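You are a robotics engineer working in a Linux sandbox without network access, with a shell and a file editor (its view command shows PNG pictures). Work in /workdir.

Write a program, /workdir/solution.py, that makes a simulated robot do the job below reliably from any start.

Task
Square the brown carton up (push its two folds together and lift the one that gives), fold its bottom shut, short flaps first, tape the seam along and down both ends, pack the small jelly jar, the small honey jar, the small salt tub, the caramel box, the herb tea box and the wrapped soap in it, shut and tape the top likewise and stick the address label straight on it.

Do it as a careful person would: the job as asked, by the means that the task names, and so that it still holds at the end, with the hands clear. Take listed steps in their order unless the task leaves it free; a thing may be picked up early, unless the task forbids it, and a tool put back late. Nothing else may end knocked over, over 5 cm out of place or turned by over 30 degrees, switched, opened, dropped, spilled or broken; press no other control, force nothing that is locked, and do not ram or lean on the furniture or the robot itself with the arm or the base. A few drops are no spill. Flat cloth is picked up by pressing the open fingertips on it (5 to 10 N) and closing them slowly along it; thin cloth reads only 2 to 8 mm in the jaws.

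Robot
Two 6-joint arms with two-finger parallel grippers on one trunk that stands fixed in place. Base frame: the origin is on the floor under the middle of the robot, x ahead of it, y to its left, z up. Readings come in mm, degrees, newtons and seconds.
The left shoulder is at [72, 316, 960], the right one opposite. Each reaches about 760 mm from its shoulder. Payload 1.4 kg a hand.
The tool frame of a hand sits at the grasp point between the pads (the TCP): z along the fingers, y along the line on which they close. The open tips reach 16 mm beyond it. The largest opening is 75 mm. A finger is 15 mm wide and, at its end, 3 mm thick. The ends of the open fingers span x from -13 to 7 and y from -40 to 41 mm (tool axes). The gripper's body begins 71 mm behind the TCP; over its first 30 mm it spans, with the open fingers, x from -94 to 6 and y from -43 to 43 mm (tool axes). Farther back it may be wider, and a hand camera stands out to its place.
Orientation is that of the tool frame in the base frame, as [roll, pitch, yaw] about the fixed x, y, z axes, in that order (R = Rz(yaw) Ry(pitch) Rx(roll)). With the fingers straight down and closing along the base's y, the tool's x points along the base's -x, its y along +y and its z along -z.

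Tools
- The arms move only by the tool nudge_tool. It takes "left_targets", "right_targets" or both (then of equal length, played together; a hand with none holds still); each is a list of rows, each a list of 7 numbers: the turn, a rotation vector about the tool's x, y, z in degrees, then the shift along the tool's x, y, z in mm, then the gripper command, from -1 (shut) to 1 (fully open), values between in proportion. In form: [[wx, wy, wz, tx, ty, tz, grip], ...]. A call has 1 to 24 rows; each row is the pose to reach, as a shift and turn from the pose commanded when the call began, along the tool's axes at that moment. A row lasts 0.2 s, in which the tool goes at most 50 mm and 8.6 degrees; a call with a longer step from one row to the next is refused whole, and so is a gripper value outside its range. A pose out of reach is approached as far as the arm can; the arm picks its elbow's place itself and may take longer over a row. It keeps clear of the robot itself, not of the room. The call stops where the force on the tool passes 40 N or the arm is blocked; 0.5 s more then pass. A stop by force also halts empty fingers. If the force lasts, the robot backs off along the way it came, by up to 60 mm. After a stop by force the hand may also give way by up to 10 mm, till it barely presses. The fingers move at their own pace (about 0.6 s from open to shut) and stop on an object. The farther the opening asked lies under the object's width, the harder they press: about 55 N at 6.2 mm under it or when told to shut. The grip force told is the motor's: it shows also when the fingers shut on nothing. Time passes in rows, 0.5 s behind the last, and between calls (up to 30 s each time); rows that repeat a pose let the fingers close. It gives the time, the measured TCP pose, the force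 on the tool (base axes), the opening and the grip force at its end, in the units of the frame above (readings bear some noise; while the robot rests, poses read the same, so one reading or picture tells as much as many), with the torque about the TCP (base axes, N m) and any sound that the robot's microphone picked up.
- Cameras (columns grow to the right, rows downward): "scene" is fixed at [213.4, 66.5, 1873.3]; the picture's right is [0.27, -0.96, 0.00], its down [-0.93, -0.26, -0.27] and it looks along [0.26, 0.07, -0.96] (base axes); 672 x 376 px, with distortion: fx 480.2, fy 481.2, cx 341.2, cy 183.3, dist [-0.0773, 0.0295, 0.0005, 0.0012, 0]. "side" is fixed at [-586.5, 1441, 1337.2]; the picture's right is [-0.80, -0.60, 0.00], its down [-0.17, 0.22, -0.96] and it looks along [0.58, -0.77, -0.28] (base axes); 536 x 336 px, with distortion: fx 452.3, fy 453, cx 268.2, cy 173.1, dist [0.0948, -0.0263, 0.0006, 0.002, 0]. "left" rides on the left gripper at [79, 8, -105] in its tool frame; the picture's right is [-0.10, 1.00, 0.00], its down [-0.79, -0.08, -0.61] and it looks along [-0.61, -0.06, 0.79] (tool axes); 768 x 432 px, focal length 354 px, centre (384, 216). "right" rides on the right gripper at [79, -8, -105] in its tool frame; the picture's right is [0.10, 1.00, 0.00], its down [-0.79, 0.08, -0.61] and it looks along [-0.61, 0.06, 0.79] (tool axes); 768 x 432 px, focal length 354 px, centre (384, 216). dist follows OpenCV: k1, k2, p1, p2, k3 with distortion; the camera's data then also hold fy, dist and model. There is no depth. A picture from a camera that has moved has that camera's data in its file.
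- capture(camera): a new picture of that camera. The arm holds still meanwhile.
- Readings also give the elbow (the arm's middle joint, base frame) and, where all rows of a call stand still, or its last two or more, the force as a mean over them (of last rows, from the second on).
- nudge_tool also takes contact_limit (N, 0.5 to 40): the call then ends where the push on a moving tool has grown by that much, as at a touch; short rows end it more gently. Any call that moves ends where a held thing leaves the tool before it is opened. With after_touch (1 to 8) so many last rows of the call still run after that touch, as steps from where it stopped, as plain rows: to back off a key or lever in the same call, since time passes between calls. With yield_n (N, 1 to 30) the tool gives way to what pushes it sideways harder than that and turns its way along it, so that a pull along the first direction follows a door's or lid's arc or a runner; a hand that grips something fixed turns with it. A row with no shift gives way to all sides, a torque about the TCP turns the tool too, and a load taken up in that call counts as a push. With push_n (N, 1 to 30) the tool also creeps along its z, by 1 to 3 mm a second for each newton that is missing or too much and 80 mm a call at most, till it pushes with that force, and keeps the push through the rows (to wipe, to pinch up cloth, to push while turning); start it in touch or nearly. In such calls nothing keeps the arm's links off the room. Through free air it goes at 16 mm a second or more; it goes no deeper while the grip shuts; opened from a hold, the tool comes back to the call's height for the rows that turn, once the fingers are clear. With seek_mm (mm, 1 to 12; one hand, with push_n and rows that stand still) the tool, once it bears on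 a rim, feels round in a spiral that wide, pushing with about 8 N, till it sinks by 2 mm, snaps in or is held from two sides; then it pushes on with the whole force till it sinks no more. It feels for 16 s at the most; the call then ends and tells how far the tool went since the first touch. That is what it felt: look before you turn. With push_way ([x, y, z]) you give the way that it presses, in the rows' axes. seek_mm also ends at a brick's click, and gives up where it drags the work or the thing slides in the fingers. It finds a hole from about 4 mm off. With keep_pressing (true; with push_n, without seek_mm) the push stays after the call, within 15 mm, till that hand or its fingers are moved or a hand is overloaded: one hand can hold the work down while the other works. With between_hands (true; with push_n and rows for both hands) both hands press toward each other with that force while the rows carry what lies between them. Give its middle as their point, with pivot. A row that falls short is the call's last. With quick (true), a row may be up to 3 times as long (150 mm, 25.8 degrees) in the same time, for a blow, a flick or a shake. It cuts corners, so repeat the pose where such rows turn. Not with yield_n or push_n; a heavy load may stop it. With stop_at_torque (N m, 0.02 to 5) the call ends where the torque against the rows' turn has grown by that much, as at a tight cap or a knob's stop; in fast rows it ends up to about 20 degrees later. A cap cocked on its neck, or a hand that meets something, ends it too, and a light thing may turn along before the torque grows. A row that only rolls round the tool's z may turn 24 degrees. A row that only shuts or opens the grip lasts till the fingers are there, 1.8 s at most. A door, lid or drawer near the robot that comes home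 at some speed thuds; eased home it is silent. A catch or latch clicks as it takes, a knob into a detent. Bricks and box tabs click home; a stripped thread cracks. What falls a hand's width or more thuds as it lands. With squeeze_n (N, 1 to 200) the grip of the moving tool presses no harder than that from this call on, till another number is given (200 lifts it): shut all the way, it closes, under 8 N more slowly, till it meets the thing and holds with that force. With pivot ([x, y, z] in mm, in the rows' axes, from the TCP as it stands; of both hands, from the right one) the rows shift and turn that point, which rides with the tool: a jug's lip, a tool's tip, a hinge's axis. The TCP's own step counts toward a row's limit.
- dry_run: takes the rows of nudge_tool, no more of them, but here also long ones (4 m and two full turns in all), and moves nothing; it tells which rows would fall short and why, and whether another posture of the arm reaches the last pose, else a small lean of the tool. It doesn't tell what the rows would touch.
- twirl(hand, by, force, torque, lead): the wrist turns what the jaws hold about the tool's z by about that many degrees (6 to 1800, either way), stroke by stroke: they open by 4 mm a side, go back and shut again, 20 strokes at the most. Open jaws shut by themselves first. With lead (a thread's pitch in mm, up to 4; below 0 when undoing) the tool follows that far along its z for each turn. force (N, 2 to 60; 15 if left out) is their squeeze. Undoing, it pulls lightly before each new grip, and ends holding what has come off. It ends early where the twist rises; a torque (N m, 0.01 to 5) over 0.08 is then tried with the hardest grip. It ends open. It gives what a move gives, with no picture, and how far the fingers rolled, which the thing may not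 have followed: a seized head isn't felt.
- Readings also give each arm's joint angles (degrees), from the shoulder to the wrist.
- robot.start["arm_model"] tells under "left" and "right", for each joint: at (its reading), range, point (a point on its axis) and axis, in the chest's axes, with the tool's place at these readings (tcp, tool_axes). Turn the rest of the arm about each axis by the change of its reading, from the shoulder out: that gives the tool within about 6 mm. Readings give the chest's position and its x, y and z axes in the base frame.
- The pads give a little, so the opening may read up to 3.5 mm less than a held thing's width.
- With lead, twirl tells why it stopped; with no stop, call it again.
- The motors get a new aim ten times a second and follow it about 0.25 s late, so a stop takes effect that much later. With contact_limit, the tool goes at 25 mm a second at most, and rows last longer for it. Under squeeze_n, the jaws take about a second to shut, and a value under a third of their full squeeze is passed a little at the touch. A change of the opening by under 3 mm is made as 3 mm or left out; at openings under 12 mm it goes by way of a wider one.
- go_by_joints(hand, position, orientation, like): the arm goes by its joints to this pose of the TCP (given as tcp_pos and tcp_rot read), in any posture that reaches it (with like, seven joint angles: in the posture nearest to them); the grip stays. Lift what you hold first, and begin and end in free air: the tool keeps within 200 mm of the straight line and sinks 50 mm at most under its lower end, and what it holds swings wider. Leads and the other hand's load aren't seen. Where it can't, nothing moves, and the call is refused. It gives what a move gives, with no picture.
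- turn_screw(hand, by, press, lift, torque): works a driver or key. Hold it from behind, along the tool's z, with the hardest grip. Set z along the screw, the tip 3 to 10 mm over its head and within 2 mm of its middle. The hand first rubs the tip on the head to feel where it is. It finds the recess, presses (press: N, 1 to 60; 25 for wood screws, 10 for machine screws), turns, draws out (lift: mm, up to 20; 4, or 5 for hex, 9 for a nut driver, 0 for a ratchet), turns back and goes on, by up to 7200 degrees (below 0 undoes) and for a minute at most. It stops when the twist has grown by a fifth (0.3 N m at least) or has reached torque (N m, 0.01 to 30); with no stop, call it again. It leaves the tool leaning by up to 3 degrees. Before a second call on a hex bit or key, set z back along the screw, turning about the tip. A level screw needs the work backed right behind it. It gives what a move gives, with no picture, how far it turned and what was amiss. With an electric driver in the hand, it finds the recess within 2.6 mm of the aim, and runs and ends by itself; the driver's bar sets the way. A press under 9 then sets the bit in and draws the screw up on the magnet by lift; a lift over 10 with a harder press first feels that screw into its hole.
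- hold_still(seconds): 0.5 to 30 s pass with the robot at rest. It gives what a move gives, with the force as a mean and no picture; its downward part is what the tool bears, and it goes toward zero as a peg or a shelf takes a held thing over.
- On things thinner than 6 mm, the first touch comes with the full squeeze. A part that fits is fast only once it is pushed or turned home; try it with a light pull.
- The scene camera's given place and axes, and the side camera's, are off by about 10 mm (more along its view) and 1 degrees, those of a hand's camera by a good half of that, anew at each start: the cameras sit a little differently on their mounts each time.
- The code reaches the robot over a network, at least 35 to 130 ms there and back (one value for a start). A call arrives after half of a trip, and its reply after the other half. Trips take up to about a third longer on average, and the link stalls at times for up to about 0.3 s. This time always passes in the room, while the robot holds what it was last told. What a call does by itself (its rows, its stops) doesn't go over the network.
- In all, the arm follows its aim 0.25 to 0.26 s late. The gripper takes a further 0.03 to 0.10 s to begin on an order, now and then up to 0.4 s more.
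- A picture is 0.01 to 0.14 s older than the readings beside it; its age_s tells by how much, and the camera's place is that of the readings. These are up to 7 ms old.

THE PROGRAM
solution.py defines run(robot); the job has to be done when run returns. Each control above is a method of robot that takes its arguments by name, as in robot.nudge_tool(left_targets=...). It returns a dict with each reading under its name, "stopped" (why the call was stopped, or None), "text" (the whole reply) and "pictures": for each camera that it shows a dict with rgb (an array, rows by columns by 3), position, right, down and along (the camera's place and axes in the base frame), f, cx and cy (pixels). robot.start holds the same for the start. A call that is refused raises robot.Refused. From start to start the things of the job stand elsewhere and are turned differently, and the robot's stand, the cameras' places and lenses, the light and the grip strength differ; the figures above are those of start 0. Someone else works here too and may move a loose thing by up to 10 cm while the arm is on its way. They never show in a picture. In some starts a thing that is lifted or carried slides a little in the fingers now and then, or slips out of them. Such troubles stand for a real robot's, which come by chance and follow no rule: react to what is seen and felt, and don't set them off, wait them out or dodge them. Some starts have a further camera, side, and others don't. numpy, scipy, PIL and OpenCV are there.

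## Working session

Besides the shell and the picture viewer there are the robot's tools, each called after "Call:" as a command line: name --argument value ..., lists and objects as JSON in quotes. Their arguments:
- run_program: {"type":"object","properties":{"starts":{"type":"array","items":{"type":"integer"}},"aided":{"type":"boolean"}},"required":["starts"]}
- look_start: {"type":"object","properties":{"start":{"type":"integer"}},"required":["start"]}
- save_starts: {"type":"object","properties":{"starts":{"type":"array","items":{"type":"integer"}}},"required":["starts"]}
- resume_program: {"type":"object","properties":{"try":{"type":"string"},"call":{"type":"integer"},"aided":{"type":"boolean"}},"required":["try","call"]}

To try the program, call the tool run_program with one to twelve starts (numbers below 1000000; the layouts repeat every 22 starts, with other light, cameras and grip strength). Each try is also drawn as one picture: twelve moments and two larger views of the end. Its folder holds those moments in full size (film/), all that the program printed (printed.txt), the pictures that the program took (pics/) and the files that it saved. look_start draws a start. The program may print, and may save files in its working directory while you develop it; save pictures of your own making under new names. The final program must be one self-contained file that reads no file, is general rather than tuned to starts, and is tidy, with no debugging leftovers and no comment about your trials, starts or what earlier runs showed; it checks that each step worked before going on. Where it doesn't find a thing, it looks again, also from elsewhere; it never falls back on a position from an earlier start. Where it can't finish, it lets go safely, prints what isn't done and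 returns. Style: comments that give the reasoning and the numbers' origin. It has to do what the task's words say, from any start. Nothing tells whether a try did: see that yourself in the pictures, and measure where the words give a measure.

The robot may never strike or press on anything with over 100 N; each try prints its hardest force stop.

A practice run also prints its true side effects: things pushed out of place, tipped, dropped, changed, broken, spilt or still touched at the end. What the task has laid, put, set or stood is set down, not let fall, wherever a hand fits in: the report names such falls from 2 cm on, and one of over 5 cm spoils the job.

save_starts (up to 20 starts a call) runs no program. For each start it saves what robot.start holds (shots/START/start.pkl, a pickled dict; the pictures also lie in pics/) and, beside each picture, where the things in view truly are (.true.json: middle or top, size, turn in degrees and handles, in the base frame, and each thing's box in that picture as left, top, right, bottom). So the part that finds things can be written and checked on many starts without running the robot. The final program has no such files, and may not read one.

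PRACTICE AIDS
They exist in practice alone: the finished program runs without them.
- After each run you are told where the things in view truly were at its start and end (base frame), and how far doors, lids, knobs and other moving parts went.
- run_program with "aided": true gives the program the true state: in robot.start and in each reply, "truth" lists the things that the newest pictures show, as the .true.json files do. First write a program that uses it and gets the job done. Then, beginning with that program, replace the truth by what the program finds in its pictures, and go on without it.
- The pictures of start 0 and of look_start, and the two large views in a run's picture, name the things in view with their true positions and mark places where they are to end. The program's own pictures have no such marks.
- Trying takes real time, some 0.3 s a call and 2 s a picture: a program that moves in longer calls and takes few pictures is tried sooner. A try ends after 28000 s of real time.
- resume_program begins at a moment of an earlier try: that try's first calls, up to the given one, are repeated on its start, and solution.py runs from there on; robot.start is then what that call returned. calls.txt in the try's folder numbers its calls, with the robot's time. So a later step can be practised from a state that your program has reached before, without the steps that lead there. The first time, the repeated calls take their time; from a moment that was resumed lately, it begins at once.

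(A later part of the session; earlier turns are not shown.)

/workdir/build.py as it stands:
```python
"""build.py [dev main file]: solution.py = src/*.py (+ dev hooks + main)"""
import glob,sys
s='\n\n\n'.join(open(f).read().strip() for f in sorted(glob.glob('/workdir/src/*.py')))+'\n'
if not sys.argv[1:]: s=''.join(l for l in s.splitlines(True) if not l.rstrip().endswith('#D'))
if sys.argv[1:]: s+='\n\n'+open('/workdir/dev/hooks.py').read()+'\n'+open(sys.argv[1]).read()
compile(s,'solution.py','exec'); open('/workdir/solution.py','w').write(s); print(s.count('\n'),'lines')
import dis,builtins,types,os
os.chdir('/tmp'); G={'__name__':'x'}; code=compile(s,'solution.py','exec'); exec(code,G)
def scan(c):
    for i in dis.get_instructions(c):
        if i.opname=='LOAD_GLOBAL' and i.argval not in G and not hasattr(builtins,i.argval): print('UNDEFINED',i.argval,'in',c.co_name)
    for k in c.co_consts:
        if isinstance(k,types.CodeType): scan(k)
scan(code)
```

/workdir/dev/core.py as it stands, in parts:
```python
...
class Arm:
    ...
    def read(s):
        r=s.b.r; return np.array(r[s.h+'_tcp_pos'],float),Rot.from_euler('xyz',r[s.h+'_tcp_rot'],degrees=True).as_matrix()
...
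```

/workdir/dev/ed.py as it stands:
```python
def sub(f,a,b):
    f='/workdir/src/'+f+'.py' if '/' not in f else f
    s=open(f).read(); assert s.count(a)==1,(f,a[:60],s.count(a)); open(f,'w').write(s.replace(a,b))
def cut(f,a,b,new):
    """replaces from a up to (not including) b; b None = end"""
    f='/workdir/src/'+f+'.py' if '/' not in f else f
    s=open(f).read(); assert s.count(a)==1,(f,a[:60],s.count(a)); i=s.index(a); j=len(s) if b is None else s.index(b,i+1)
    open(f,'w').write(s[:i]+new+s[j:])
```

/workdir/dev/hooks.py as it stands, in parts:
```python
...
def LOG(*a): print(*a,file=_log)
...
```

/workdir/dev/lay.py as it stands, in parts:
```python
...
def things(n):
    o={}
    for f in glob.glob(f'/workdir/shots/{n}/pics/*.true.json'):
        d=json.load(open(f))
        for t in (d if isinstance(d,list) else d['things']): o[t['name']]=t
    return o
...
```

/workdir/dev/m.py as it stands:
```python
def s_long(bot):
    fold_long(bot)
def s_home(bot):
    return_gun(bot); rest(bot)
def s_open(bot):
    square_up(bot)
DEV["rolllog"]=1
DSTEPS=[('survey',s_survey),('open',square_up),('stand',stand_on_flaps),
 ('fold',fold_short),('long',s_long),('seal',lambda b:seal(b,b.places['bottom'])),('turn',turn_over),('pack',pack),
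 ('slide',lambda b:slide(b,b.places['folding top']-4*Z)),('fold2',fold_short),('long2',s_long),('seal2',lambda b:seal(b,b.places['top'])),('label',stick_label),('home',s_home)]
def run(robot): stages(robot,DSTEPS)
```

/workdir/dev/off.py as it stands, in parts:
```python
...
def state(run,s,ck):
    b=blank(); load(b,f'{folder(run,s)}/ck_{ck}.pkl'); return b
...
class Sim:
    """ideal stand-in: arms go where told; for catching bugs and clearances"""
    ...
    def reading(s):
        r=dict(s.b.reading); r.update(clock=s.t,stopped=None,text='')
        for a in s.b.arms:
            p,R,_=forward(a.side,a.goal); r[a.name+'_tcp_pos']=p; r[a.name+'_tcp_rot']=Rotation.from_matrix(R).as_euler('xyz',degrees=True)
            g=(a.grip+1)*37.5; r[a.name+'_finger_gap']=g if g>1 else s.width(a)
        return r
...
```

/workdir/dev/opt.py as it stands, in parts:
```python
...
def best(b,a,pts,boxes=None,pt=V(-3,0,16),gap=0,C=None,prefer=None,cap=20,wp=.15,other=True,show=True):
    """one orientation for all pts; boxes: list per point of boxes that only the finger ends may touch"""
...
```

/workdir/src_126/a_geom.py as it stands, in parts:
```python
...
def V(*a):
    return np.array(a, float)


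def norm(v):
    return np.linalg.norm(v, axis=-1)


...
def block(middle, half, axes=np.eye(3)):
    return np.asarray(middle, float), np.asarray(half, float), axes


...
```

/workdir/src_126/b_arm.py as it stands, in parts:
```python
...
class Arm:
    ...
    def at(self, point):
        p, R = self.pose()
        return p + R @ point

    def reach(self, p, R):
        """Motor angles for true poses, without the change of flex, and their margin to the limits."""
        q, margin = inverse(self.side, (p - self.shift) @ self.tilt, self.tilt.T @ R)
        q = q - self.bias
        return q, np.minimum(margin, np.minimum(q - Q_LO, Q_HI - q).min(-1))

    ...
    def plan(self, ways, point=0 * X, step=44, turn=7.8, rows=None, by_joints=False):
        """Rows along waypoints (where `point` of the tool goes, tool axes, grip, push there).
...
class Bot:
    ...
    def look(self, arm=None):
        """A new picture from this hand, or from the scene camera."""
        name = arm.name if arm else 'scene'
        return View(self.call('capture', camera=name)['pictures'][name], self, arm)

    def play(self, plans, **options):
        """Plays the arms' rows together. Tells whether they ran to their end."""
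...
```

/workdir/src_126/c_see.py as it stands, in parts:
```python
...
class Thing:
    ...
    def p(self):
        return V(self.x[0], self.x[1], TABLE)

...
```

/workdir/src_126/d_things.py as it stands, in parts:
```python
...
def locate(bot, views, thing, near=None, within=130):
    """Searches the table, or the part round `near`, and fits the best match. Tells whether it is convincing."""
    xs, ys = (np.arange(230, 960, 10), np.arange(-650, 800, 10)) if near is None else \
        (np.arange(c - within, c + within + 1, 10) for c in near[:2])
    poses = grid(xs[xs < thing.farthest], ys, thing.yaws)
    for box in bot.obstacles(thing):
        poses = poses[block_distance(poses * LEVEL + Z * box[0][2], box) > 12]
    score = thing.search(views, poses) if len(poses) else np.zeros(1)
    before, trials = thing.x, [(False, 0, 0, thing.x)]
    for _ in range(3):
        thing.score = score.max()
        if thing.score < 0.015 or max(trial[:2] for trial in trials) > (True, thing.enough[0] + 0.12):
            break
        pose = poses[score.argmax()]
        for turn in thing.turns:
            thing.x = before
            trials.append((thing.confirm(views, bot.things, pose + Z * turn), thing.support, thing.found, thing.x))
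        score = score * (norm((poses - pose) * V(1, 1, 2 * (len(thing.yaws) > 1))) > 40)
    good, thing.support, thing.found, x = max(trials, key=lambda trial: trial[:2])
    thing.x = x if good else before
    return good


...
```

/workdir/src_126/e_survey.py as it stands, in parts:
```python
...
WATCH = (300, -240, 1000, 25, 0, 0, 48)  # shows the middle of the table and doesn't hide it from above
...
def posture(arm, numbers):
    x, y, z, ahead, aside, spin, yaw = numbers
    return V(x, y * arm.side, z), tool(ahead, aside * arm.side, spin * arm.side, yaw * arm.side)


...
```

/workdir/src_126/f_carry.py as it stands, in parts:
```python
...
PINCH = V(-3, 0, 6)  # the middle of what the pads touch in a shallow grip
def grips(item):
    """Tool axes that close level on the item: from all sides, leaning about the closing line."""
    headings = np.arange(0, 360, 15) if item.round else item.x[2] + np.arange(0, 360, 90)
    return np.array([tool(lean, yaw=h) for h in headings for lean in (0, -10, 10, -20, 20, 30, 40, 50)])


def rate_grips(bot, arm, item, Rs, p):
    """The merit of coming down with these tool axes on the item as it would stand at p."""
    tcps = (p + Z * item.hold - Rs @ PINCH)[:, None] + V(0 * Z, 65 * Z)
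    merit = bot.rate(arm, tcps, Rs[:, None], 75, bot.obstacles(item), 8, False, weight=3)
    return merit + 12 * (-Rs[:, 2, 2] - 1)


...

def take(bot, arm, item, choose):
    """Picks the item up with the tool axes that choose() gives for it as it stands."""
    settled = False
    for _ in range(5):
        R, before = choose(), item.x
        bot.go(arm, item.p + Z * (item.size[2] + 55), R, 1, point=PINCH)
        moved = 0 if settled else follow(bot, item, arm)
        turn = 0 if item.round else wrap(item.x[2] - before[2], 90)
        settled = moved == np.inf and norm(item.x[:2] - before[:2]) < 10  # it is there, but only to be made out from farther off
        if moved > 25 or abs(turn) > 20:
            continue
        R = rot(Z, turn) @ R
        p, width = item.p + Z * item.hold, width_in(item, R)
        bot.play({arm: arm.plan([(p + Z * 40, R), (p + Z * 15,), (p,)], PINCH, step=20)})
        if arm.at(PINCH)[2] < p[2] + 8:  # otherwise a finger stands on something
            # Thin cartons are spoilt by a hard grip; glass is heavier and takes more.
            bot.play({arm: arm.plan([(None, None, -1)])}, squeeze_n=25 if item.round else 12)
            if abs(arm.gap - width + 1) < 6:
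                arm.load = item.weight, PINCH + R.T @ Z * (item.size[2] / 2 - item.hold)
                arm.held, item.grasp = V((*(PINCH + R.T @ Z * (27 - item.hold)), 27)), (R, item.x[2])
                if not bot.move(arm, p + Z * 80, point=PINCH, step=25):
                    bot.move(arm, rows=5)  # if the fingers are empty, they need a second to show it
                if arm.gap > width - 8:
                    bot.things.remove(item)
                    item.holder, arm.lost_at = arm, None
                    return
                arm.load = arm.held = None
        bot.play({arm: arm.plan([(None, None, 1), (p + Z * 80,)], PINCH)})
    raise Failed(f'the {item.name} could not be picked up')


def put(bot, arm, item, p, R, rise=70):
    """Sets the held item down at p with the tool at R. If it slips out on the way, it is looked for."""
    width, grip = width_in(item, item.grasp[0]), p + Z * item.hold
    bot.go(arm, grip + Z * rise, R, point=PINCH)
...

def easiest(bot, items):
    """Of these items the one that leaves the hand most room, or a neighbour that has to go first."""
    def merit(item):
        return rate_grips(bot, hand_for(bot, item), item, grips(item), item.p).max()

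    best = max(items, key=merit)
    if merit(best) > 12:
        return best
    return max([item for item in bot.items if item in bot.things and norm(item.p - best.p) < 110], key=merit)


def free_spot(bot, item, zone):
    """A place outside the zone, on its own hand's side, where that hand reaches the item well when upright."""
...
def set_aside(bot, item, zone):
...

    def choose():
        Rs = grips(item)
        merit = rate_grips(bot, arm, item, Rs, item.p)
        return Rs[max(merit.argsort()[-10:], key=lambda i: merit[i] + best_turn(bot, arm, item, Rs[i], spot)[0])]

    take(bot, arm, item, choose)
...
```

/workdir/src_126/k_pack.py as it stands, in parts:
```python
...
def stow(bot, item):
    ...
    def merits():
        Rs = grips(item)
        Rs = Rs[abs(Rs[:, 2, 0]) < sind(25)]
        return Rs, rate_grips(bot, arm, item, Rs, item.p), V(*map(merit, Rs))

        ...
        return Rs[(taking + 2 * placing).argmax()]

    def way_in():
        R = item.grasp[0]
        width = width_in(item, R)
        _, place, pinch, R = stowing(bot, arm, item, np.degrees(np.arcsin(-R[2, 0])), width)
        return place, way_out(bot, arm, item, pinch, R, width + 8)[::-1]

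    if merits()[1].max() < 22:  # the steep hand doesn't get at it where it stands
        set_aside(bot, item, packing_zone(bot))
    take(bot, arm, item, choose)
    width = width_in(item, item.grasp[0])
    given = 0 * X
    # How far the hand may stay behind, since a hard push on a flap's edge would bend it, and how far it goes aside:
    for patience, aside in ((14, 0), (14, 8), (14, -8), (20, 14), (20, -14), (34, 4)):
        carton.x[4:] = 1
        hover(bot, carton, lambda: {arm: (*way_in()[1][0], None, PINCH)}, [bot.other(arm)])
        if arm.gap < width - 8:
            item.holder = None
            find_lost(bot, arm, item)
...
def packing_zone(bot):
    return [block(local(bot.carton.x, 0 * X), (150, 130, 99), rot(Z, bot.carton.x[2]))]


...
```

```bash
cd /workdir && cat > dev/nb.py <<'E'
exec(open('/workdir/dev/off.py').read())
b=state(117,116,'pack'); print('fence',b.fence,'edge',b.edge,[ (t.name,t.x.round()) for t in b.things if t.x is not None])
I={t.name:t for t in b.items}
for n in('jelly jar','honey jar','salt tub'): b.things.remove(I[n])
I['caramel box'].x=V(412,-567,171); I['herb tea box'].x=V(464,-520,-52); I['soap'].x=V(390,-438,161)
for a in b.arms: a.aim=posture(a,WATCH); a.goal=a.reach(*a.aim)[0]
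b.reading=Sim(b).reading()
for n in('caramel box','herb tea box','soap'):
    t=I[n]; Rs=grips(t); m=rate_grips(b,b.right,t,Rs,t.p); print(n,m.reshape(4,-1).round())
print(easiest(b,[I['caramel box']]).name, free_spot(b,I['herb tea box'],packing_zone(b)+[block(I['caramel box'].p,(70,70,99))]))
E
python3 dev/nb.py; sed -n 95,128p src/g_open.py; grep -n "def balls" -B22 -A22 src/b_arm.py
```

```text
fence -590.0 edge 296.8841124945227 [('carton', array([441.,   5., -32.,  90.,   2.,   4.,   7.,  -3.])), ('instruction board', array([770.,  80.,   4.])), ('label', array([620., 349.,  27.])), ('jelly jar', array([365., 369.,   2.])), ('salt tub', array([411., 463.,   4.])), ('honey jar', array([445., 336.,  -7.])), ('soap', array([ 392., -438.,  161.])), ('herb tea box', array([ 357., -340.,   32.])), ('caramel box', array([ 462., -505.,   -8.])), ('tape gun', array([ 545., -394.,   53.]))]
caramel box [[-132. -130. -134. -129. -138. -142. -156. -188.]
 [-296. -392. -196. -100. -125.  -81.  -35.  -16.]
 [-174. -105. -164. -149. -151. -136. -118. -112.]
 [-242. -176. -100. -106. -105. -111. -120. -140.]]
herb tea box [[-100. -137.  -56. -171.  -24.    8.    9.    6.]
 [ -11.   21.  -45. -113.  -74. -107. -171. -230.]
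 [-137. -135. -139. -135. -142. -145. -177. -210.]
 [ -91. -153.  -60. -211. -100. -107. -128. -152.]]
soap [[-158. -158. -159. -158. -160. -161. -163. -165.]
 [  39.   29.   39.  -52.   38.   37.   36.   28.]
 [  39.   -1.   39.  -55.   38.   37.   36.   35.]
 [  39.   39.   39.   38.   38.   31.   -0. -105.]]
herb tea box [ 431.9 -355.   720. ]


def drag_way(bot):
    """Poses of the sheet from where it lies to its place, bent round what stands in the way."""
    t, blocks = np.linspace(0, 1, 9)[:, None], fixtures(bot)[1:]
    straight = bot.carton.x + (bot.flat_place - bot.carton.x) * t

    def merit(bend):
        room = V(*[distance(local(x, rim(185, 127, 10)), blocks).min() for x in straight + 4 * t * (1 - t) * bend])
        return np.minimum(room, 15).sum() - 0.1 * norm(bend * V(1, 1, 3))

    return straight + 4 * t * (1 - t) * max(grid((-50, -25, 0, 25), (-40, 0, 40), (-10, 0, 10)), key=merit)


def work_zone(bot, way):
    """Where no goods may stand: the sheet's way, the hands at its folds, and the carton as it is swung round."""
    zone = [block(local(x, 0 * X), (190, 132, 99), rot(Z, x[2])) for x in way]
    zone.append(block(local(bot.flat_place, (-35, 0, 0)), (265, 135, 99), rot(Z, bot.flat_place[2])))
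    zone.append(block(local(bot.flat_place, (-185, -200, 0)), (55, 100, 99), rot(Z, bot.flat_place[2])))
    return zone + standing_zone(bot)


def make_room(bot):
    zone = work_zone(bot, drag_way(bot))
    for _ in range(12):
        items = [item for item in bot.items for gap in [distance(item.p, zone)]
                 if gap < 30 and distance(free_spot(bot, item, zone), zone) > gap + 8]
        if not items:
            return
        set_aside(bot, easiest(bot, items), zone)


def tow(bot, way, spots, press, pull):
    """Slides the carton through nine poses under two fingertips, which press and pull with these forces on its spots."""
100-        q, margin = inverse(self.side, (p - self.shift) @ self.tilt, self.tilt.T @ R)
101-        q = q - self.bias
102-        return q, np.minimum(margin, np.minimum(q - Q_LO, Q_HI - q).min(-1))
103-
104-    def motors(self, p, R, push=None):
105-        q = self.reach(p, R)[0]
106-        return q - self.error[FLEX] * (self.torque(q, push) - self.home_torque)
107-
108-    def reaching(self, R, *places, point=0 * X):
109-        """These tool axes, leant outward as little as gives the joints 6 degrees to spare at all the places."""
110-        axis = np.cross(places[0] - base(self.side), Z)
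111-        return max((rot(axis, lean) @ R for lean in range(0, 50, 3)),
112-                   key=lambda A: min(6, *(self.reach(p - A @ point, A)[1] for p in places)))
113-
114-    def within_reach(self, to, R, point):
115-        """These tool axes, or leaning ones if the place is out of their reach."""
116-        if self.reach(to - R @ point, R)[1] < -6:
117-            R = self.reaching(R, to, point=point)
118-        if self.reach(to - R @ point, R)[1] < -8:
119-            raise Failed(f'the {self.name} hand cannot reach {to.round()}')
120-        return R
121-
122:    def balls(self, q=None, gap=None):
123-        q = self.goal if q is None else q
124-        middles, radii = arm_balls(self.side, q + self.bias, (self.grip + 1) * 37.5 if gap is None else gap, self.held)
125-        return middles @ self.tilt.T + self.shift, radii
126-
127-    def detours(self, q):
128-        """q itself, and postures near it with the hand drawn up, back or out."""
129-        p, R, _ = forward(self.side, q)
130-        out = unit((p - base(self.side)) * LEVEL)
131-        aside = np.cross(out, Z) * self.side
132-        found = [q]
133-        for d in (Z * 50, Z * 100, Z * 170, -R[:, 2] * 50, -R[:, 2] * 100, Z * 90 - out * 70, Z * 150 - out * 120,
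134-                  Z * 110 + aside * 110):
135-            x = q
136-            for _ in range(4):  # damped least squares, in which a degree counts as 1.2 mm
137-                axes, origins, p1, R1 = joint_axes(self.side, x)
138-                M = np.c_[np.radians(np.cross(axes, p1 - origins)), axes * 1.2]
139-                x = x + np.linalg.solve(M @ M.T + 0.5 * np.eye(6), M @ np.r_[p + d - p1, rotvec(R @ R1.T) * 1.2])
140-                x = np.clip(x, np.maximum(Q_LO + 6, V(-180, -180, 40, -180, -180, -180)), Q_HI - 6)
141-            found.append(x)
142-        return np.array(found)
143-
144-    def felt(self, point=TIP):
```

```bash
cd /workdir && python3 - <<'E'
exec(open('dev/ed.py').read())
sub('f_carry','''def take(bot, arm, item, choose):
    """Picks the item up with the tool axes that choose() gives for it as it stands."""
    settled = False
    for _ in range(5):
        R, before = choose(), item.x
''','''def take(bot, arm, item, choose, zone):
    """Picks the item up with the tool axes that choose() gives for it as it stands.

    Neighbours that leave the hand no room, perhaps only since something was moved, are first set aside, outside the zone.
    """
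    settled = False
    for _ in range(7):
        if (first := easiest(bot, [item])) is not item:
            LOG('   first', first.name, 'for', item.name)  #D
            set_aside(bot, first, zone + [block(item.p, (70, 70, 99))])
            continue
        R, before = choose(), item.x
''')
sub('f_carry','''        if arm.at(PINCH)[2] < p[2] + 8:  # otherwise a finger stands on something
''','''        blocked = arm.at(PINCH)[2] > p[2] + 8  # a finger stands on something
        if not blocked:
''')
sub('f_carry','''        bot.play({arm: arm.plan([(None, None, 1), (p + Z * 80,)], PINCH)})
''','''        bot.play({arm: arm.plan([(None, None, 1), (p + Z * 80,)], PINCH)})
        if blocked:  # either it or a neighbour is not where it was
            views, settled = [bot.look(camera) for camera in (None, arm)], False
            for other in neighbours(bot, item, 200):
                locate(bot, views, other, other.x)
            LOG('   blocked', [(t.name, t.x.round(), err(t, DEV['truth'])) for t in neighbours(bot, item, 200)])  #D
''')
sub('f_carry','''def easiest(bot, items):''','''def neighbours(bot, item, within):
    """The goods on the table that near to the item, which is one of them."""
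    return [other for other in bot.items if other in bot.things and norm(other.p - item.p) < within]


def easiest(bot, items):''')
sub('f_carry','''    if merit(best) > 12:
        return best
    return max([item for item in bot.items if item in bot.things and norm(item.p - best.p) < 110], key=merit)
''','''    return best if merit(best) > 12 else max(neighbours(bot, best, 110), key=merit)
''')
sub('f_carry','''    take(bot, arm, item, choose)
''','''    take(bot, arm, item, choose, zone)
''')
sub('k_pack','''    def choose():
        Rs, taking, placing = merits()
''','''    def choose():
        if merits()[1].max() < 22:  # the steep hand doesn't get at it where it stands
            set_aside(bot, item, packing_zone(bot))
        Rs, taking, placing = merits()
''')
sub('k_pack','''    if merits()[1].max() < 22:  # the steep hand doesn't get at it where it stands
        set_aside(bot, item, packing_zone(bot))
    take(bot, arm, item, choose)
''','''    take(bot, arm, item, choose, packing_zone(bot))
''')
sub('k_pack','''        for _ in range(3):
            if (first := easiest(bot, [item])) is item:
                break
            set_aside(bot, first, packing_zone(bot) + [block(item.p, (70, 70, 99))])
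''','')
E
sed -n 20,66p src/f_carry.py; cat >> dev/nb.py <<'E'
I['herb tea box'].x=V(432,-355,-52)
t=I['caramel box']; print(rate_grips(b,b.right,t,grips(t),t.p).reshape(4,-1).round(), easiest(b,[t]).name, free_spot(b,t,packing_zone(b)))
E
python3 dev/nb.py | tail -5; sed -n '/^def find_fence/,/^def /p' src/d_things.py
```

```text
def width_in(item, R):
    return item.size[1] if item.round else abs(R[:, 1] @ rot(Z, item.x[2])) @ item.size


def take(bot, arm, item, choose, zone):
    """Picks the item up with the tool axes that choose() gives for it as it stands.

    Neighbours that leave the hand no room, perhaps only since something was moved, are first set aside, outside the zone.
    """
    settled = False
    for _ in range(7):
        if (first := easiest(bot, [item])) is not item:
            LOG('   first', first.name, 'for', item.name)  #D
            set_aside(bot, first, zone + [block(item.p, (70, 70, 99))])
            continue
        R, before = choose(), item.x
        bot.go(arm, item.p + Z * (item.size[2] + 55), R, 1, point=PINCH)
        moved = 0 if settled else follow(bot, item, arm)
        turn = 0 if item.round else wrap(item.x[2] - before[2], 90)
        settled = moved == np.inf and norm(item.x[:2] - before[:2]) < 10  # it is there, but only to be made out from farther off
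        if moved > 25 or abs(turn) > 20:
            continue
        R = rot(Z, turn) @ R
        p, width = item.p + Z * item.hold, width_in(item, R)
        bot.play({arm: arm.plan([(p + Z * 40, R), (p + Z * 15,), (p,)], PINCH, step=20)})
        blocked = arm.at(PINCH)[2] > p[2] + 8  # a finger stands on something
        if not blocked:
            # Thin cartons are spoilt by a hard grip; glass is heavier and takes more.
            bot.play({arm: arm.plan([(None, None, -1)])}, squeeze_n=25 if item.round else 12)
            if abs(arm.gap - width + 1) < 6:
                arm.load = item.weight, PINCH + R.T @ Z * (item.size[2] / 2 - item.hold)
                arm.held, item.grasp = V((*(PINCH + R.T @ Z * (27 - item.hold)), 27)), (R, item.x[2])
                if not bot.move(arm, p + Z * 80, point=PINCH, step=25):
                    bot.move(arm, rows=5)  # if the fingers are empty, they need a second to show it
                if arm.gap > width - 8:
                    bot.things.remove(item)
                    item.holder, arm.lost_at = arm, None
                    return
                arm.load = arm.held = None
        bot.play({arm: arm.plan([(None, None, 1), (p + Z * 80,)], PINCH)})
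        if blocked:  # either it or a neighbour is not where it was
            views, settled = [bot.look(camera) for camera in (None, arm)], False
            for other in neighbours(bot, item, 200):
                locate(bot, views, other, other.x)
            LOG('   blocked', [(t.name, t.x.round(), err(t, DEV['truth'])) for t in neighbours(bot, item, 200)])  #D
    raise Failed(f'the {item.name} could not be picked up')

herb tea box [ 431.9 -355.   720. ]
[[-132. -130. -134. -129. -138. -142. -156. -188.]
 [-296. -392. -196. -100. -125.  -81.  -35.   10.]
 [-174. -105. -164. -149. -151. -136. -118. -112.]
 [-242. -176. -100. -106. -105. -111. -120. -140.]] caramel box [ 371.9 -280.   720. ]
def find_fence(views):
    """The y at which the grey table ends on the right. A fence may stand right there."""
    ys = np.arange(-440, -800, -10.0)
    points = grid(np.arange(430, 800, 20), ys, [TABLE]).reshape(-1, len(ys), 3)
    total, count = (a.sum(0) for a in sightings(views, grey, points))
    share = total / (count + 1)
    return ys[np.cumsum(share - 0.45).argmax()]
```

```bash
cd /workdir && python3 - <<'E'
exec(open('dev/ed.py').read())
sub('f_carry','''    settled = False
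    for _ in range(7):
        if (first := easiest(bot, [item])) is not item:
            LOG('   first', first.name, 'for', item.name)  #D
            set_aside(bot, first, zone + [block(item.p, (70, 70, 99))])
            continue
''','''    settled, dealt_with = False, [item]
    for _ in range(6):
        while (first := easiest(bot, [item])) not in dealt_with:
            LOG('   first', first.name, 'for', item.name)  #D
            set_aside(bot, first, zone + [block(item.p, (70, 70, 99))])
            dealt_with.append(first)
''')
E
python3 build.py dev/m.py; cat dev/sm.sh
```

```text
3176 lines
#!/bin/bash
# summary of a run: last stage, failure, oddities
for f in /workdir/runs/${1}*/log.txt; do d=$(dirname $f); echo "== $(basename $d) $(grep CKPT $f | tail -1 | cut -d' ' -f2,4,6) $(grep FAILED $f | cut -c1-150)"; grep -E '^ *(tape [0-9]|label [TF]|!)' $f | sed -E 's/ +/ /g' | cut -c1-100 | head -${2:-6}; done
```

Call:
run_program --starts '[160,6,138,167,168,169]' --aided true

```text
start 160: the program ran to its end; ended at 1045 s after 832 calls; force stops 0; side effects: none; picture: runs/127_start160/film.png
truly, at the start (base frame, mm): small jelly jar middle [363.0, 373.0, 751.0], turned -87.0 degrees; brown carton inside top [377.0, 181.0, 798.0], turned -93.0 degrees; small honey jar middle [444.0, 340.0, 751.0], turned -15.0 degrees; small salt tub middle [410.0, 467.0, 750.0], turned 110.0 degrees; caramel box middle [422.0, -165.0, 750.0], turned 171.0 degrees; herb tea box middle [364.0, -297.0, 752.0], turned -58.0 degrees; wrapped soap middle [390.0, -438.0, 737.0], turned 161.0 degrees; address label middle [622.0, 353.0, 795.0], turned -63.0 degrees; brown carton back bottom flap middle [325.0, 33.0, 731.0], turned to 0.0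 degrees (shut 90.0, open 0.0); brown carton back wall middle [414.0, 29.0, 731.0], turned to 178.0 degrees (shut 90.0, open 0.0); brown carton left bottom flap middle [338.0, 218.0, 728.0], turned to 0.0 degrees (shut 90.0, open 0.0); brown carton front bottom flap middle [332.0, 183.0, 722.0], turned to 0.0 degrees (shut 90.0, open 0.0); brown carton back top flap middle [502.0, 24.0, 731.0], turned to 0.0 degrees (shut 90.0, open 0.0); brown carton left wall middle [423.0, 214.0, 728.0], turned to 2.0 degrees (shut 90.0, open 0.0); brown carton left top flap middle [508.0, 209.0, 728.0], turned to 0.0 degrees (shut 90.0, open 0.0); brown carton front top flap middle [510.0, 174.0, 722.0], turned to 0.0 degrees (shut 90.0, open 0.0)
truly, at the end (base frame, mm): brown carton middle [465.0, -120.0, 772.0], turned 148.0 degrees; small jelly jar middle [593.0, -61.0, 758.0], turned 140.0 degrees; brown carton inside top [506.0, -55.0, 728.0], turned 148.0 degrees; small honey jar middle [473.0, 17.0, 758.0], turned -41.0 degrees; small salt tub middle [527.0, -18.0, 753.0], turned -31.0 degrees; caramel box middle [431.0, -52.0, 757.0], turned -121.0 degrees; herb tea box middle [543.0, -126.0, 759.0], turned -33.0 degrees; wrapped soap middle [494.0, -82.0, 740.0], turned 147.0 degrees; address label middle [525.0, -29.0, 825.0], turned -122.0 degrees; brown carton front top flap middle [485.0, -88.0, 823.0], turned to 90.3 degrees (shut 90.0, open 0.0); brown carton right top flap middle [442.0, -15.0, 819.0], turned to 90.0 degrees (shut 90.0, open 0.0); brown carton right wall middle [409.0, 5.0, 772.0], turned to 88.8 degrees (shut 90.0, open 0.0); brown carton front bottom flap middle [485.0, -88.0, 722.0], turned to 90.0 degrees (shut 90.0, open 0.0); brown carton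 left top flap middle [567.0, -94.0, 819.0], turned to 90.0 degrees (shut 90.0, open 0.0); brown carton back top flap middle [524.0, -21.0, 823.0], turned to 90.3 degrees (shut 90.0, open 0.0)
truly, parts that move: brown carton back bottom flap turns from 90 (shut) to 0 (open) degrees: 0 at the start, -1.5 to 90.3 on the way, 90 at the end; brown carton back wall turns from 90 (shut) to 0 (open) degrees: 178 at the start, 45 to 178 on the way, 91.2 at the end; brown carton left bottom flap turns from 90 (shut) to 0 (open) degrees: 0 at the start, -4.4 to 103.5 on the way, 89.7 at the end; brown carton front bottom flap turns from 90 (shut) to 0 (open) degrees: 0 at the start, -1.5 to 90.3 on the way, 90 at the end; brown carton back top flap turns from 90 (shut) to 0 (open) degrees: 0 at the start, -1.3 to 90.3 on the way, 90.3 at the end; brown carton left wall turns from 90 (shut) to 0 (open) degrees: 2 at the start, 2 to 135 on the way, 88.8 at the end; brown carton left top flap turns from 90 (shut) to 0 (open) degrees: 0 at the start, 0 to 104.6 on the way, 90 at the end; brown carton front top flap turns from 90 (shut) to 0 (open) degrees: 0 at the start, -1.9 to 90.3 on the way, 90.3 at the end
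DONE 1045

start 6: the program ran to its end; ended at 1029 s after 812 calls; force stops 0; side effects: none; picture: runs/127_start6/film.png
truly, at the start (base frame, mm): brown carton middle [421.0, 178.0, 722.0], turned -93.0 degrees; small jelly jar middle [363.0, 373.0, 751.0], turned -87.0 degrees; brown carton inside top [377.0, 181.0, 798.0], turned -93.0 degrees; small honey jar middle [444.0, 340.0, 751.0], turned -15.0 degrees; small salt tub middle [410.0, 467.0, 750.0], turned 110.0 degrees; caramel box middle [422.0, -165.0, 750.0], turned 171.0 degrees; herb tea box middle [364.0, -297.0, 752.0], turned -58.0 degrees; wrapped soap middle [390.0, -438.0, 737.0], turned 161.0 degrees; address label middle [622.0, 353.0, 795.0], turned -63.0 degrees; brown carton left bottom flap middle [338.0, 218.0, 728.0], turned to 0.0 degrees (shut 90.0, open 0.0); brown carton left wall middle [423.0, 214.0, 728.0], turned to 2.0 degrees (shut 90.0, open 0.0); brown carton front bottom flap middle [332.0, 183.0, 722.0], turned to 0.0 degrees (shut 90.0, open 0.0); brown carton left top flap middle [508.0, 209.0, 728.0], turned to 0.0 degrees (shut 90.0, open 0.0); brown carton front top flap middle [510.0, 174.0, 722.0], turned to 0.0 degrees (shut 90.0, open 0.0); red tape gun middle [632.0, -326.0, 749.0], turned 33.0 degrees; brown carton back bottom flap middle [325.0, 33.0, 731.0], turned to 0.0 degrees (shut 90.0, open 0.0)
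truly, at the end (base frame, mm): brown carton middle [459.0, -112.0, 772.0], turned 147.0 degrees; small jelly jar middle [589.0, -54.0, 758.0], turned 145.0 degrees; brown carton inside top [500.0, -47.0, 728.0], turned 147.0 degrees; small honey jar middle [467.0, 21.0, 758.0], turned -116.0 degrees; small salt tub middle [526.0, -11.0, 753.0], turned -27.0 degrees; caramel box middle [425.0, -51.0, 757.0], turned -37.0 degrees; herb tea box middle [534.0, -121.0, 759.0], turned -33.0 degrees; wrapped soap middle [487.0, -72.0, 740.0], turned 147.0 degrees; address label middle [522.0, -21.0, 825.0], turned -123.0 degrees; brown carton front top flap middle [480.0, -80.0, 823.0], turned to 90.3 degrees (shut 90.0, open 0.0); brown carton right top flap middle [438.0, -6.0, 819.0], turned to 90.0 degrees (shut 90.0, open 0.0); brown carton right wall middle [405.0, 14.0, 772.0], turned to 88.6 degrees (shut 90.0, open 0.0); brown carton left top flap middle [561.0, -87.0, 819.0], turned to 90.0 degrees (shut 90.0, open 0.0); brown carton front bottom flap middle [480.0, -80.0, 722.0], turned to 90.0 degrees (shut 90.0, open 0.0)
truly, parts that move: brown carton left bottom flap turns from 90 (shut) to 0 (open) degrees: 0 at the start, -3.5 to 110.2 on the way, 89.7 at the end; brown carton left wall turns from 90 (shut) to 0 (open) degrees: 2 at the start, 2 to 135 on the way, 88.6 at the end; brown carton front bottom flap turns from 90 (shut) to 0 (open) degrees: 0 at the start, 0 to 90.3 on the way, 90 at the end; brown carton left top flap turns from 90 (shut) to 0 (open) degrees: 0 at the start, 0 to 104.9 on the way, 90 at the end; brown carton front top flap turns from 90 (shut) to 0 (open) degrees: 0 at the start, -2.6 to 90.3 on the way, 90.3 at the end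; brown carton back bottom flap turns from 90 (shut) to 0 (open) degrees: 0 at the start, -1.4 to 90.3 on the way, 90 at the end; brown carton back wall turns from 90 (shut) to 0 (open) degrees: 178 at the start, 45 to 178 on the way, 91.4 at the end; brown carton right bottom flap turns from 90 (shut) to 0 (open) degrees: -0 at the start, -0 to 113.7 on the way, 89.7 at the end
DONE 1029

start 138: the program ran to its end; ended at 1190 s after 911 calls; force stops 0; side effects: none; picture: runs/127_start138/film.png
truly, at the start (base frame, mm): brown carton middle [421.0, 178.0, 722.0], turned -93.0 degrees; small jelly jar middle [363.0, 373.0, 751.0], turned -87.0 degrees; brown carton inside top [377.0, 181.0, 798.0], turned -93.0 degrees; small honey jar middle [444.0, 340.0, 751.0], turned -15.0 degrees; small salt tub middle [410.0, 467.0, 750.0], turned 110.0 degrees; caramel box middle [422.0, -165.0, 750.0], turned 171.0 degrees; herb tea box middle [364.0, -297.0, 752.0], turned -58.0 degrees; wrapped soap middle [390.0, -438.0, 737.0], turned 161.0 degrees; address label middle [622.0, 353.0, 795.0], turned -63.0 degrees; brown carton back bottom flap middle [325.0, 33.0, 731.0], turned to 0.0 degrees (shut 90.0, open 0.0); brown carton left bottom flap middle [338.0, 218.0, 728.0], turned to 0.0 degrees (shut 90.0, open 0.0); brown carton back wall middle [414.0, 29.0, 731.0], turned to 178.0 degrees (shut 90.0, open 0.0); brown carton front bottom flap middle [332.0, 183.0, 722.0], turned to 0.0 degrees (shut 90.0, open 0.0); brown carton left wall middle [423.0, 214.0, 728.0], turned to 2.0 degrees (shut 90.0, open 0.0); brown carton left top flap middle [508.0, 209.0, 728.0], turned to 0.0 degrees (shut 90.0, open 0.0); brown carton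 back top flap middle [502.0, 24.0, 731.0], turned to 0.0 degrees (shut 90.0, open 0.0)
truly, at the end (base frame, mm): brown carton middle [450.0, -129.0, 772.0], turned 147.0 degrees; small jelly jar middle [579.0, -75.0, 758.0], turned 28.0 degrees; brown carton inside top [491.0, -64.0, 728.0], turned 147.0 degrees; small honey jar middle [456.0, 1.0, 758.0], turned -126.0 degrees; small salt tub middle [516.0, -27.0, 753.0], turned 93.0 degrees; caramel box middle [415.0, -68.0, 757.0], turned 151.0 degrees; herb tea box middle [523.0, -134.0, 759.0], turned -34.0 degrees; wrapped soap middle [475.0, -89.0, 740.0], turned 147.0 degrees; address label middle [508.0, -35.0, 825.0], turned -123.0 degrees; brown carton front top flap middle [470.0, -97.0, 823.0], turned to 90.3 degrees (shut 90.0, open 0.0); brown carton right top flap middle [428.0, -23.0, 819.0], turned to 90.0 degrees (shut 90.0, open 0.0); brown carton right wall middle [396.0, -3.0, 772.0], turned to 88.3 degrees (shut 90.0, open 0.0); brown carton left top flap middle [551.0, -104.0, 819.0], turned to 90.0 degrees (shut 90.0, open 0.0); brown carton front bottom flap middle [470.0, -97.0, 722.0], turned to 90.0 degrees (shut 90.0, open 0.0); brown carton back top flap middle [509.0, -30.0, 823.0], turned to 90.3 degrees (shut 90.0, open 0.0)
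truly, parts that move: brown carton back bottom flap turns from 90 (shut) to 0 (open) degrees: 0 at the start, -1.3 to 90.3 on the way, 90 at the end; brown carton left bottom flap turns from 90 (shut) to 0 (open) degrees: 0 at the start, -3.4 to 112 on the way, 89.7 at the end; brown carton back wall turns from 90 (shut) to 0 (open) degrees: 178 at the start, 45 to 178 on the way, 91.7 at the end; brown carton front bottom flap turns from 90 (shut) to 0 (open) degrees: 0 at the start, -1.5 to 90.3 on the way, 90 at the end; brown carton left wall turns from 90 (shut) to 0 (open) degrees: 2 at the start, 2 to 135 on the way, 88.3 at the end; brown carton left top flap turns from 90 (shut) to 0 (open) degrees: 0 at the start, 0 to 104.9 on the way, 90 at the end; brown carton back top flap turns from 90 (shut) to 0 (open) degrees: 0 at the start, -2.5 to 90.3 on the way, 90.3 at the end; brown carton front top flap turns from 90 (shut) to 0 (open) degrees: 0 at the start, -19.5 to 90.3 on the way, 90.3 at the end
DONE 1190

start 167: the program ran to its end; ended at 1023 s after 811 calls; force stops 0; side effects: none; picture: runs/127_start167/film.png
truly, at the start (base frame, mm): brown carton middle [458.0, 78.0, 722.0], turned -99.0 degrees; small jelly jar middle [520.0, 467.0, 751.0], turned 168.0 degrees; brown carton inside top [414.0, 84.0, 798.0], turned -99.0 degrees; small honey jar middle [360.0, 385.0, 751.0], turned 32.0 degrees; small salt tub middle [430.0, 295.0, 750.0], turned -96.0 degrees; caramel box middle [397.0, -253.0, 750.0], turned -8.0 degrees; herb tea box middle [379.0, -349.0, 752.0], turned -65.0 degrees; wrapped soap middle [381.0, -507.0, 737.0], turned -6.0 degrees; address label middle [585.0, 334.0, 795.0], turned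 -88.0 degrees; brown carton back bottom flap middle [348.0, -57.0, 731.0], turned to 0.0 degrees (shut 90.0, open 0.0); brown carton back wall middle [436.0, -71.0, 731.0], turned to 178.0 degrees (shut 90.0, open 0.0); brown carton front bottom flap middle [371.0, 91.0, 722.0], turned to 0.0 degrees (shut 90.0, open 0.0); brown carton back top flap middle [524.0, -84.0, 731.0], turned to 0.0 degrees (shut 90.0, open 0.0); brown carton left bottom flap middle [380.0, 125.0, 728.0], turned to 0.0 degrees (shut 90.0, open 0.0); brown carton left wall middle [464.0, 112.0, 728.0], turned to 2.0 degrees (shut 90.0, open 0.0); brown carton front top flap middle [546.0, 65.0, 722.0], turned to 0.0 degrees (shut 90.0, open 0.0)
truly, at the end (base frame, mm): brown carton middle [449.0, -120.0, 772.0], turned 147.0 degrees; small jelly jar middle [583.0, -59.0, 758.0], turned -71.0 degrees; brown carton inside top [491.0, -56.0, 728.0], turned 147.0 degrees; small honey jar middle [464.0, 14.0, 758.0], turned -70.0 degrees; small salt tub middle [520.0, -19.0, 753.0], turned 163.0 degrees; caramel box middle [417.0, -60.0, 757.0], turned 56.0 degrees; herb tea box middle [521.0, -124.0, 759.0], turned -33.0 degrees; wrapped soap middle [476.0, -79.0, 740.0], turned -33.0 degrees; address label middle [512.0, -28.0, 825.0], turned -124.0 degrees; brown carton front top flap middle [470.0, -88.0, 823.0], turned to 90.3 degrees (shut 90.0, open 0.0); brown carton right top flap middle [428.0, -14.0, 819.0], turned to 90.0 degrees (shut 90.0, open 0.0); brown carton right wall middle [396.0, 6.0, 772.0], turned to 88.7 degrees (shut 90.0, open 0.0); brown carton left top flap middle [551.0, -96.0, 819.0], turned to 90.0 degrees (shut 90.0, open 0.0); brown carton front bottom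 flap middle [470.0, -88.0, 722.0], turned to 90.0 degrees (shut 90.0, open 0.0); red tape gun middle [590.0, -355.0, 749.0], turned 50.0 degrees; label feeder middle [611.0, 336.0, 757.0], turned -88.0 degrees
truly, parts that move: brown carton back bottom flap turns from 90 (shut) to 0 (open) degrees: 0 at the start, -1.5 to 90.3 on the way, 90 at the end; brown carton back wall turns from 90 (shut) to 0 (open) degrees: 178 at the start, 45 to 178 on the way, 91.3 at the end; brown carton front bottom flap turns from 90 (shut) to 0 (open) degrees: 0 at the start, -1.4 to 90.3 on the way, 90 at the end; brown carton back top flap turns from 90 (shut) to 0 (open) degrees: 0 at the start, -3.2 to 90.3 on the way, 90.3 at the end; brown carton left bottom flap turns from 90 (shut) to 0 (open) degrees: 0 at the start, -3.4 to 105.1 on the way, 89.7 at the end; brown carton left wall turns from 90 (shut) to 0 (open) degrees: 2 at the start, 2 to 135 on the way, 88.7 at the end; brown carton front top flap turns from 90 (shut) to 0 (open) degrees: 0 at the start, -2.3 to 90.3 on the way, 90.3 at the end; brown carton right bottom flap turns from 90 (shut) to 0 (open) degrees: -0 at the start, -0 to 123.4 on the way, 89.7 at the end
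DONE 1022

start 168: the program ran to its end; ended at 858 s after 656 calls; force stops 0; side effects: parcel soap is still touched; picture: runs/127_start168/film.png
truly, at the start (base frame, mm): brown carton middle [459.0, 228.0, 722.0], turned -63.0 degrees; small jelly jar middle [320.0, 163.0, 751.0], turned -97.0 degrees; brown carton inside top [419.0, 208.0, 798.0], turned -63.0 degrees; small honey jar middle [337.0, 466.0, 751.0], turned -79.0 degrees; small salt tub middle [395.0, 702.0, 750.0], turned -75.0 degrees; caramel box middle [318.0, 17.0, 750.0], turned -112.0 degrees; herb tea box middle [345.0, -109.0, 752.0], turned 135.0 degrees; wrapped soap middle [372.0, -259.0, 737.0], turned 83.0 degrees; address label middle [450.0, 529.0, 795.0], turned -74.0 degrees; brown carton back bottom flap middle [447.0, 54.0, 731.0], turned to 0.0 degrees (shut 90.0, open 0.0); brown carton front bottom flap middle [380.0, 188.0, 722.0], turned to 0.0 degrees (shut 90.0, open 0.0); brown carton right bottom flap middle [466.0, 25.0, 724.0], turned to -0.0 degrees (shut 90.0, open 0.0); brown carton left bottom flap middle [368.0, 221.0, 728.0], turned to 0.0 degrees (shut 90.0, open 0.0); label feeder middle [475.0, 537.0, 757.0], turned -74.0 degrees; brown carton left wall middle [443.0, 259.0, 728.0], turned to 2.0 degrees (shut 90.0, open 0.0); brown carton left top flap middle [519.0, 297.0, 728.0], turned to 0.0 degrees (shut 90.0, open 0.0)
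truly, at the end (base frame, mm): brown carton middle [399.0, -56.0, 772.0], turned 146.0 degrees; small jelly jar middle [527.0, -1.0, 758.0], turned 123.0 degrees; brown carton inside top [442.0, 7.0, 728.0], turned 146.0 degrees; small honey jar middle [410.0, 81.0, 758.0], turned -175.0 degrees; small salt tub middle [461.0, 44.0, 754.0], turned -133.0 degrees; caramel box middle [354.0, 18.0, 757.0], turned -120.0 degrees; herb tea box middle [474.0, -63.0, 759.0], turned 144.0 degrees; wrapped soap middle [411.0, 26.0, 944.0], turned 147.0 degrees; address label middle [450.0, 529.0, 795.0], turned -74.0 degrees; brown carton right top flap middle [347.0, 72.0, 857.0], turned to -0.7 degrees (shut 90.0, open 0.0); brown carton front top flap middle [399.0, -56.0, 861.0], turned to 0.2 degrees (shut 90.0, open 0.0); brown carton back top flap middle [481.0, 75.0, 861.0], turned to -1.2 degrees (shut 90.0, open 0.0); brown carton left top flap middle [532.0, -53.0, 857.0], turned to 1.2 degrees (shut 90.0, open 0.0); brown carton right wall middle [347.0, 72.0, 772.0], turned to 87.4 degrees (shut 90.0, open 0.0); brown carton back wall middle [480.0, 74.0, 772.0], turned to 92.6 degrees (shut 90.0, open 0.0); brown carton right bottom flap middle [380.0, 52.0, 725.0], turned to 89.8 degrees (shut 90.0, open 0.0)
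truly, parts that move: brown carton back bottom flap turns from 90 (shut) to 0 (open) degrees: 0 at the start, -1.5 to 90.3 on the way, 90.1 at the end; brown carton front bottom flap turns from 90 (shut) to 0 (open) degrees: 0 at the start, -1.4 to 90.3 on the way, 90.1 at the end; brown carton right bottom flap turns from 90 (shut) to 0 (open) degrees: -0 at the start, -0 to 119.9 on the way, 89.8 at the end; brown carton left bottom flap turns from 90 (shut) to 0 (open) degrees: 0 at the start, -4.8 to 117.5 on the way, 89.9 at the end; brown carton left wall turns from 90 (shut) to 0 (open) degrees: 2 at the start, 2 to 135 on the way, 87.4 at the end; brown carton left top flap turns from 90 (shut) to 0 (open) degrees: 0 at the start, 0 to 1.4 on the way, 1.2 at the end; brown carton front top flap turns from 90 (shut) to 0 (open) degrees: 0 at the start, -1.7 to 2 on the way, 0.2 at the end; brown carton back wall turns from 90 (shut) to 0 (open) degrees: 178 at the start, 45 to 178 on the way, 92.6 at the end
FAILED pack Failed('the soap does not go into the carton')

start 169: the program ran to its end; ended at 1240 s after 945 calls; force stops 0; side effects: none; picture: runs/127_start169/film.png
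truly, at the start (base frame, mm): brown carton middle [514.0, 193.0, 722.0], turned -101.0 degrees; small jelly jar middle [414.0, 375.0, 751.0], turned 143.0 degrees; brown carton inside top [470.0, 201.0, 798.0], turned -101.0 degrees; small honey jar middle [425.0, 481.0, 751.0], turned 60.0 degrees; small salt tub middle [606.0, 549.0, 750.0], turned -17.0 degrees; caramel box middle [449.0, -266.0, 750.0], turned 98.0 degrees; herb tea box middle [405.0, -102.0, 752.0], turned -83.0 degrees; wrapped soap middle [424.0, -353.0, 737.0], turned 176.0 degrees; address label middle [705.0, 432.0, 795.0], turned -123.0 degrees; brown carton left bottom flap middle [438.0, 244.0, 728.0], turned to 0.0 degrees (shut 90.0, open 0.0); brown carton front bottom flap middle [427.0, 210.0, 722.0], turned to 0.0 degrees (shut 90.0, open 0.0); brown carton right bottom flap middle [395.0, 28.0, 724.0], turned to -0.0 degrees (shut 90.0, open 0.0); brown carton back bottom flap middle [398.0, 63.0, 731.0], turned to 0.0 degrees (shut 90.0, open 0.0); brown carton left wall middle [521.0, 227.0, 728.0], turned to 2.0 degrees (shut 90.0, open 0.0); brown carton back wall middle [485.0, 46.0, 731.0], turned to 178.0 degrees (shut 90.0, open 0.0); brown carton left top flap middle [604.0, 211.0, 728.0], turned to 0.0 degrees (shut 90.0, open 0.0)
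truly, at the end (base frame, mm): brown carton middle [458.0, -114.0, 772.0], turned 147.0 degrees; small jelly jar middle [587.0, -62.0, 758.0], turned 130.0 degrees; brown carton inside top [500.0, -50.0, 728.0], turned 147.0 degrees; small honey jar middle [468.0, 25.0, 758.0], turned 50.0 degrees; small salt tub middle [524.0, -12.0, 753.0], turned -132.0 degrees; caramel box middle [423.0, -44.0, 757.0], turned 58.0 degrees; herb tea box middle [530.0, -126.0, 759.0], turned -34.0 degrees; wrapped soap middle [486.0, -77.0, 740.0], turned 144.0 degrees; address label middle [529.0, -21.0, 825.0], turned -123.0 degrees; brown carton front top flap middle [479.0, -82.0, 823.0], turned to 90.3 degrees (shut 90.0, open 0.0); brown carton right top flap middle [438.0, -9.0, 819.0], turned to 90.0 degrees (shut 90.0, open 0.0); brown carton right wall middle [406.0, 12.0, 772.0], turned to 89.8 degrees (shut 90.0, open 0.0); brown carton front bottom flap middle [479.0, -82.0, 722.0], turned to 90.0 degrees (shut 90.0, open 0.0); brown carton left top flap middle [561.0, -90.0, 819.0], turned to 90.0 degrees (shut 90.0, open 0.0)
truly, parts that move: brown carton left bottom flap turns from 90 (shut) to 0 (open) degrees: 0 at the start, -5.3 to 103.6 on the way, 89.7 at the end; brown carton front bottom flap turns from 90 (shut) to 0 (open) degrees: 0 at the start, -1.5 to 90.3 on the way, 90 at the end; brown carton right bottom flap turns from 90 (shut) to 0 (open) degrees: -0 at the start, -0 to 122.5 on the way, 89.7 at the end; brown carton back bottom flap turns from 90 (shut) to 0 (open) degrees: 0 at the start, -1.3 to 90.3 on the way, 90 at the end; brown carton left wall turns from 90 (shut) to 0 (open) degrees: 2 at the start, 2 to 135 on the way, 89.8 at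 the end; brown carton back wall turns from 90 (shut) to 0 (open) degrees: 178 at the start, 45 to 178 on the way, 90.2 at the end; brown carton left top flap turns from 90 (shut) to 0 (open) degrees: 0 at the start, 0 to 105.2 on the way, 90 at the end; brown carton right wall turns from 90 (shut) to 0 (open) degrees: 2 at the start, 2 to 135 on the way, 89.8 at the end
DONE 1240
```

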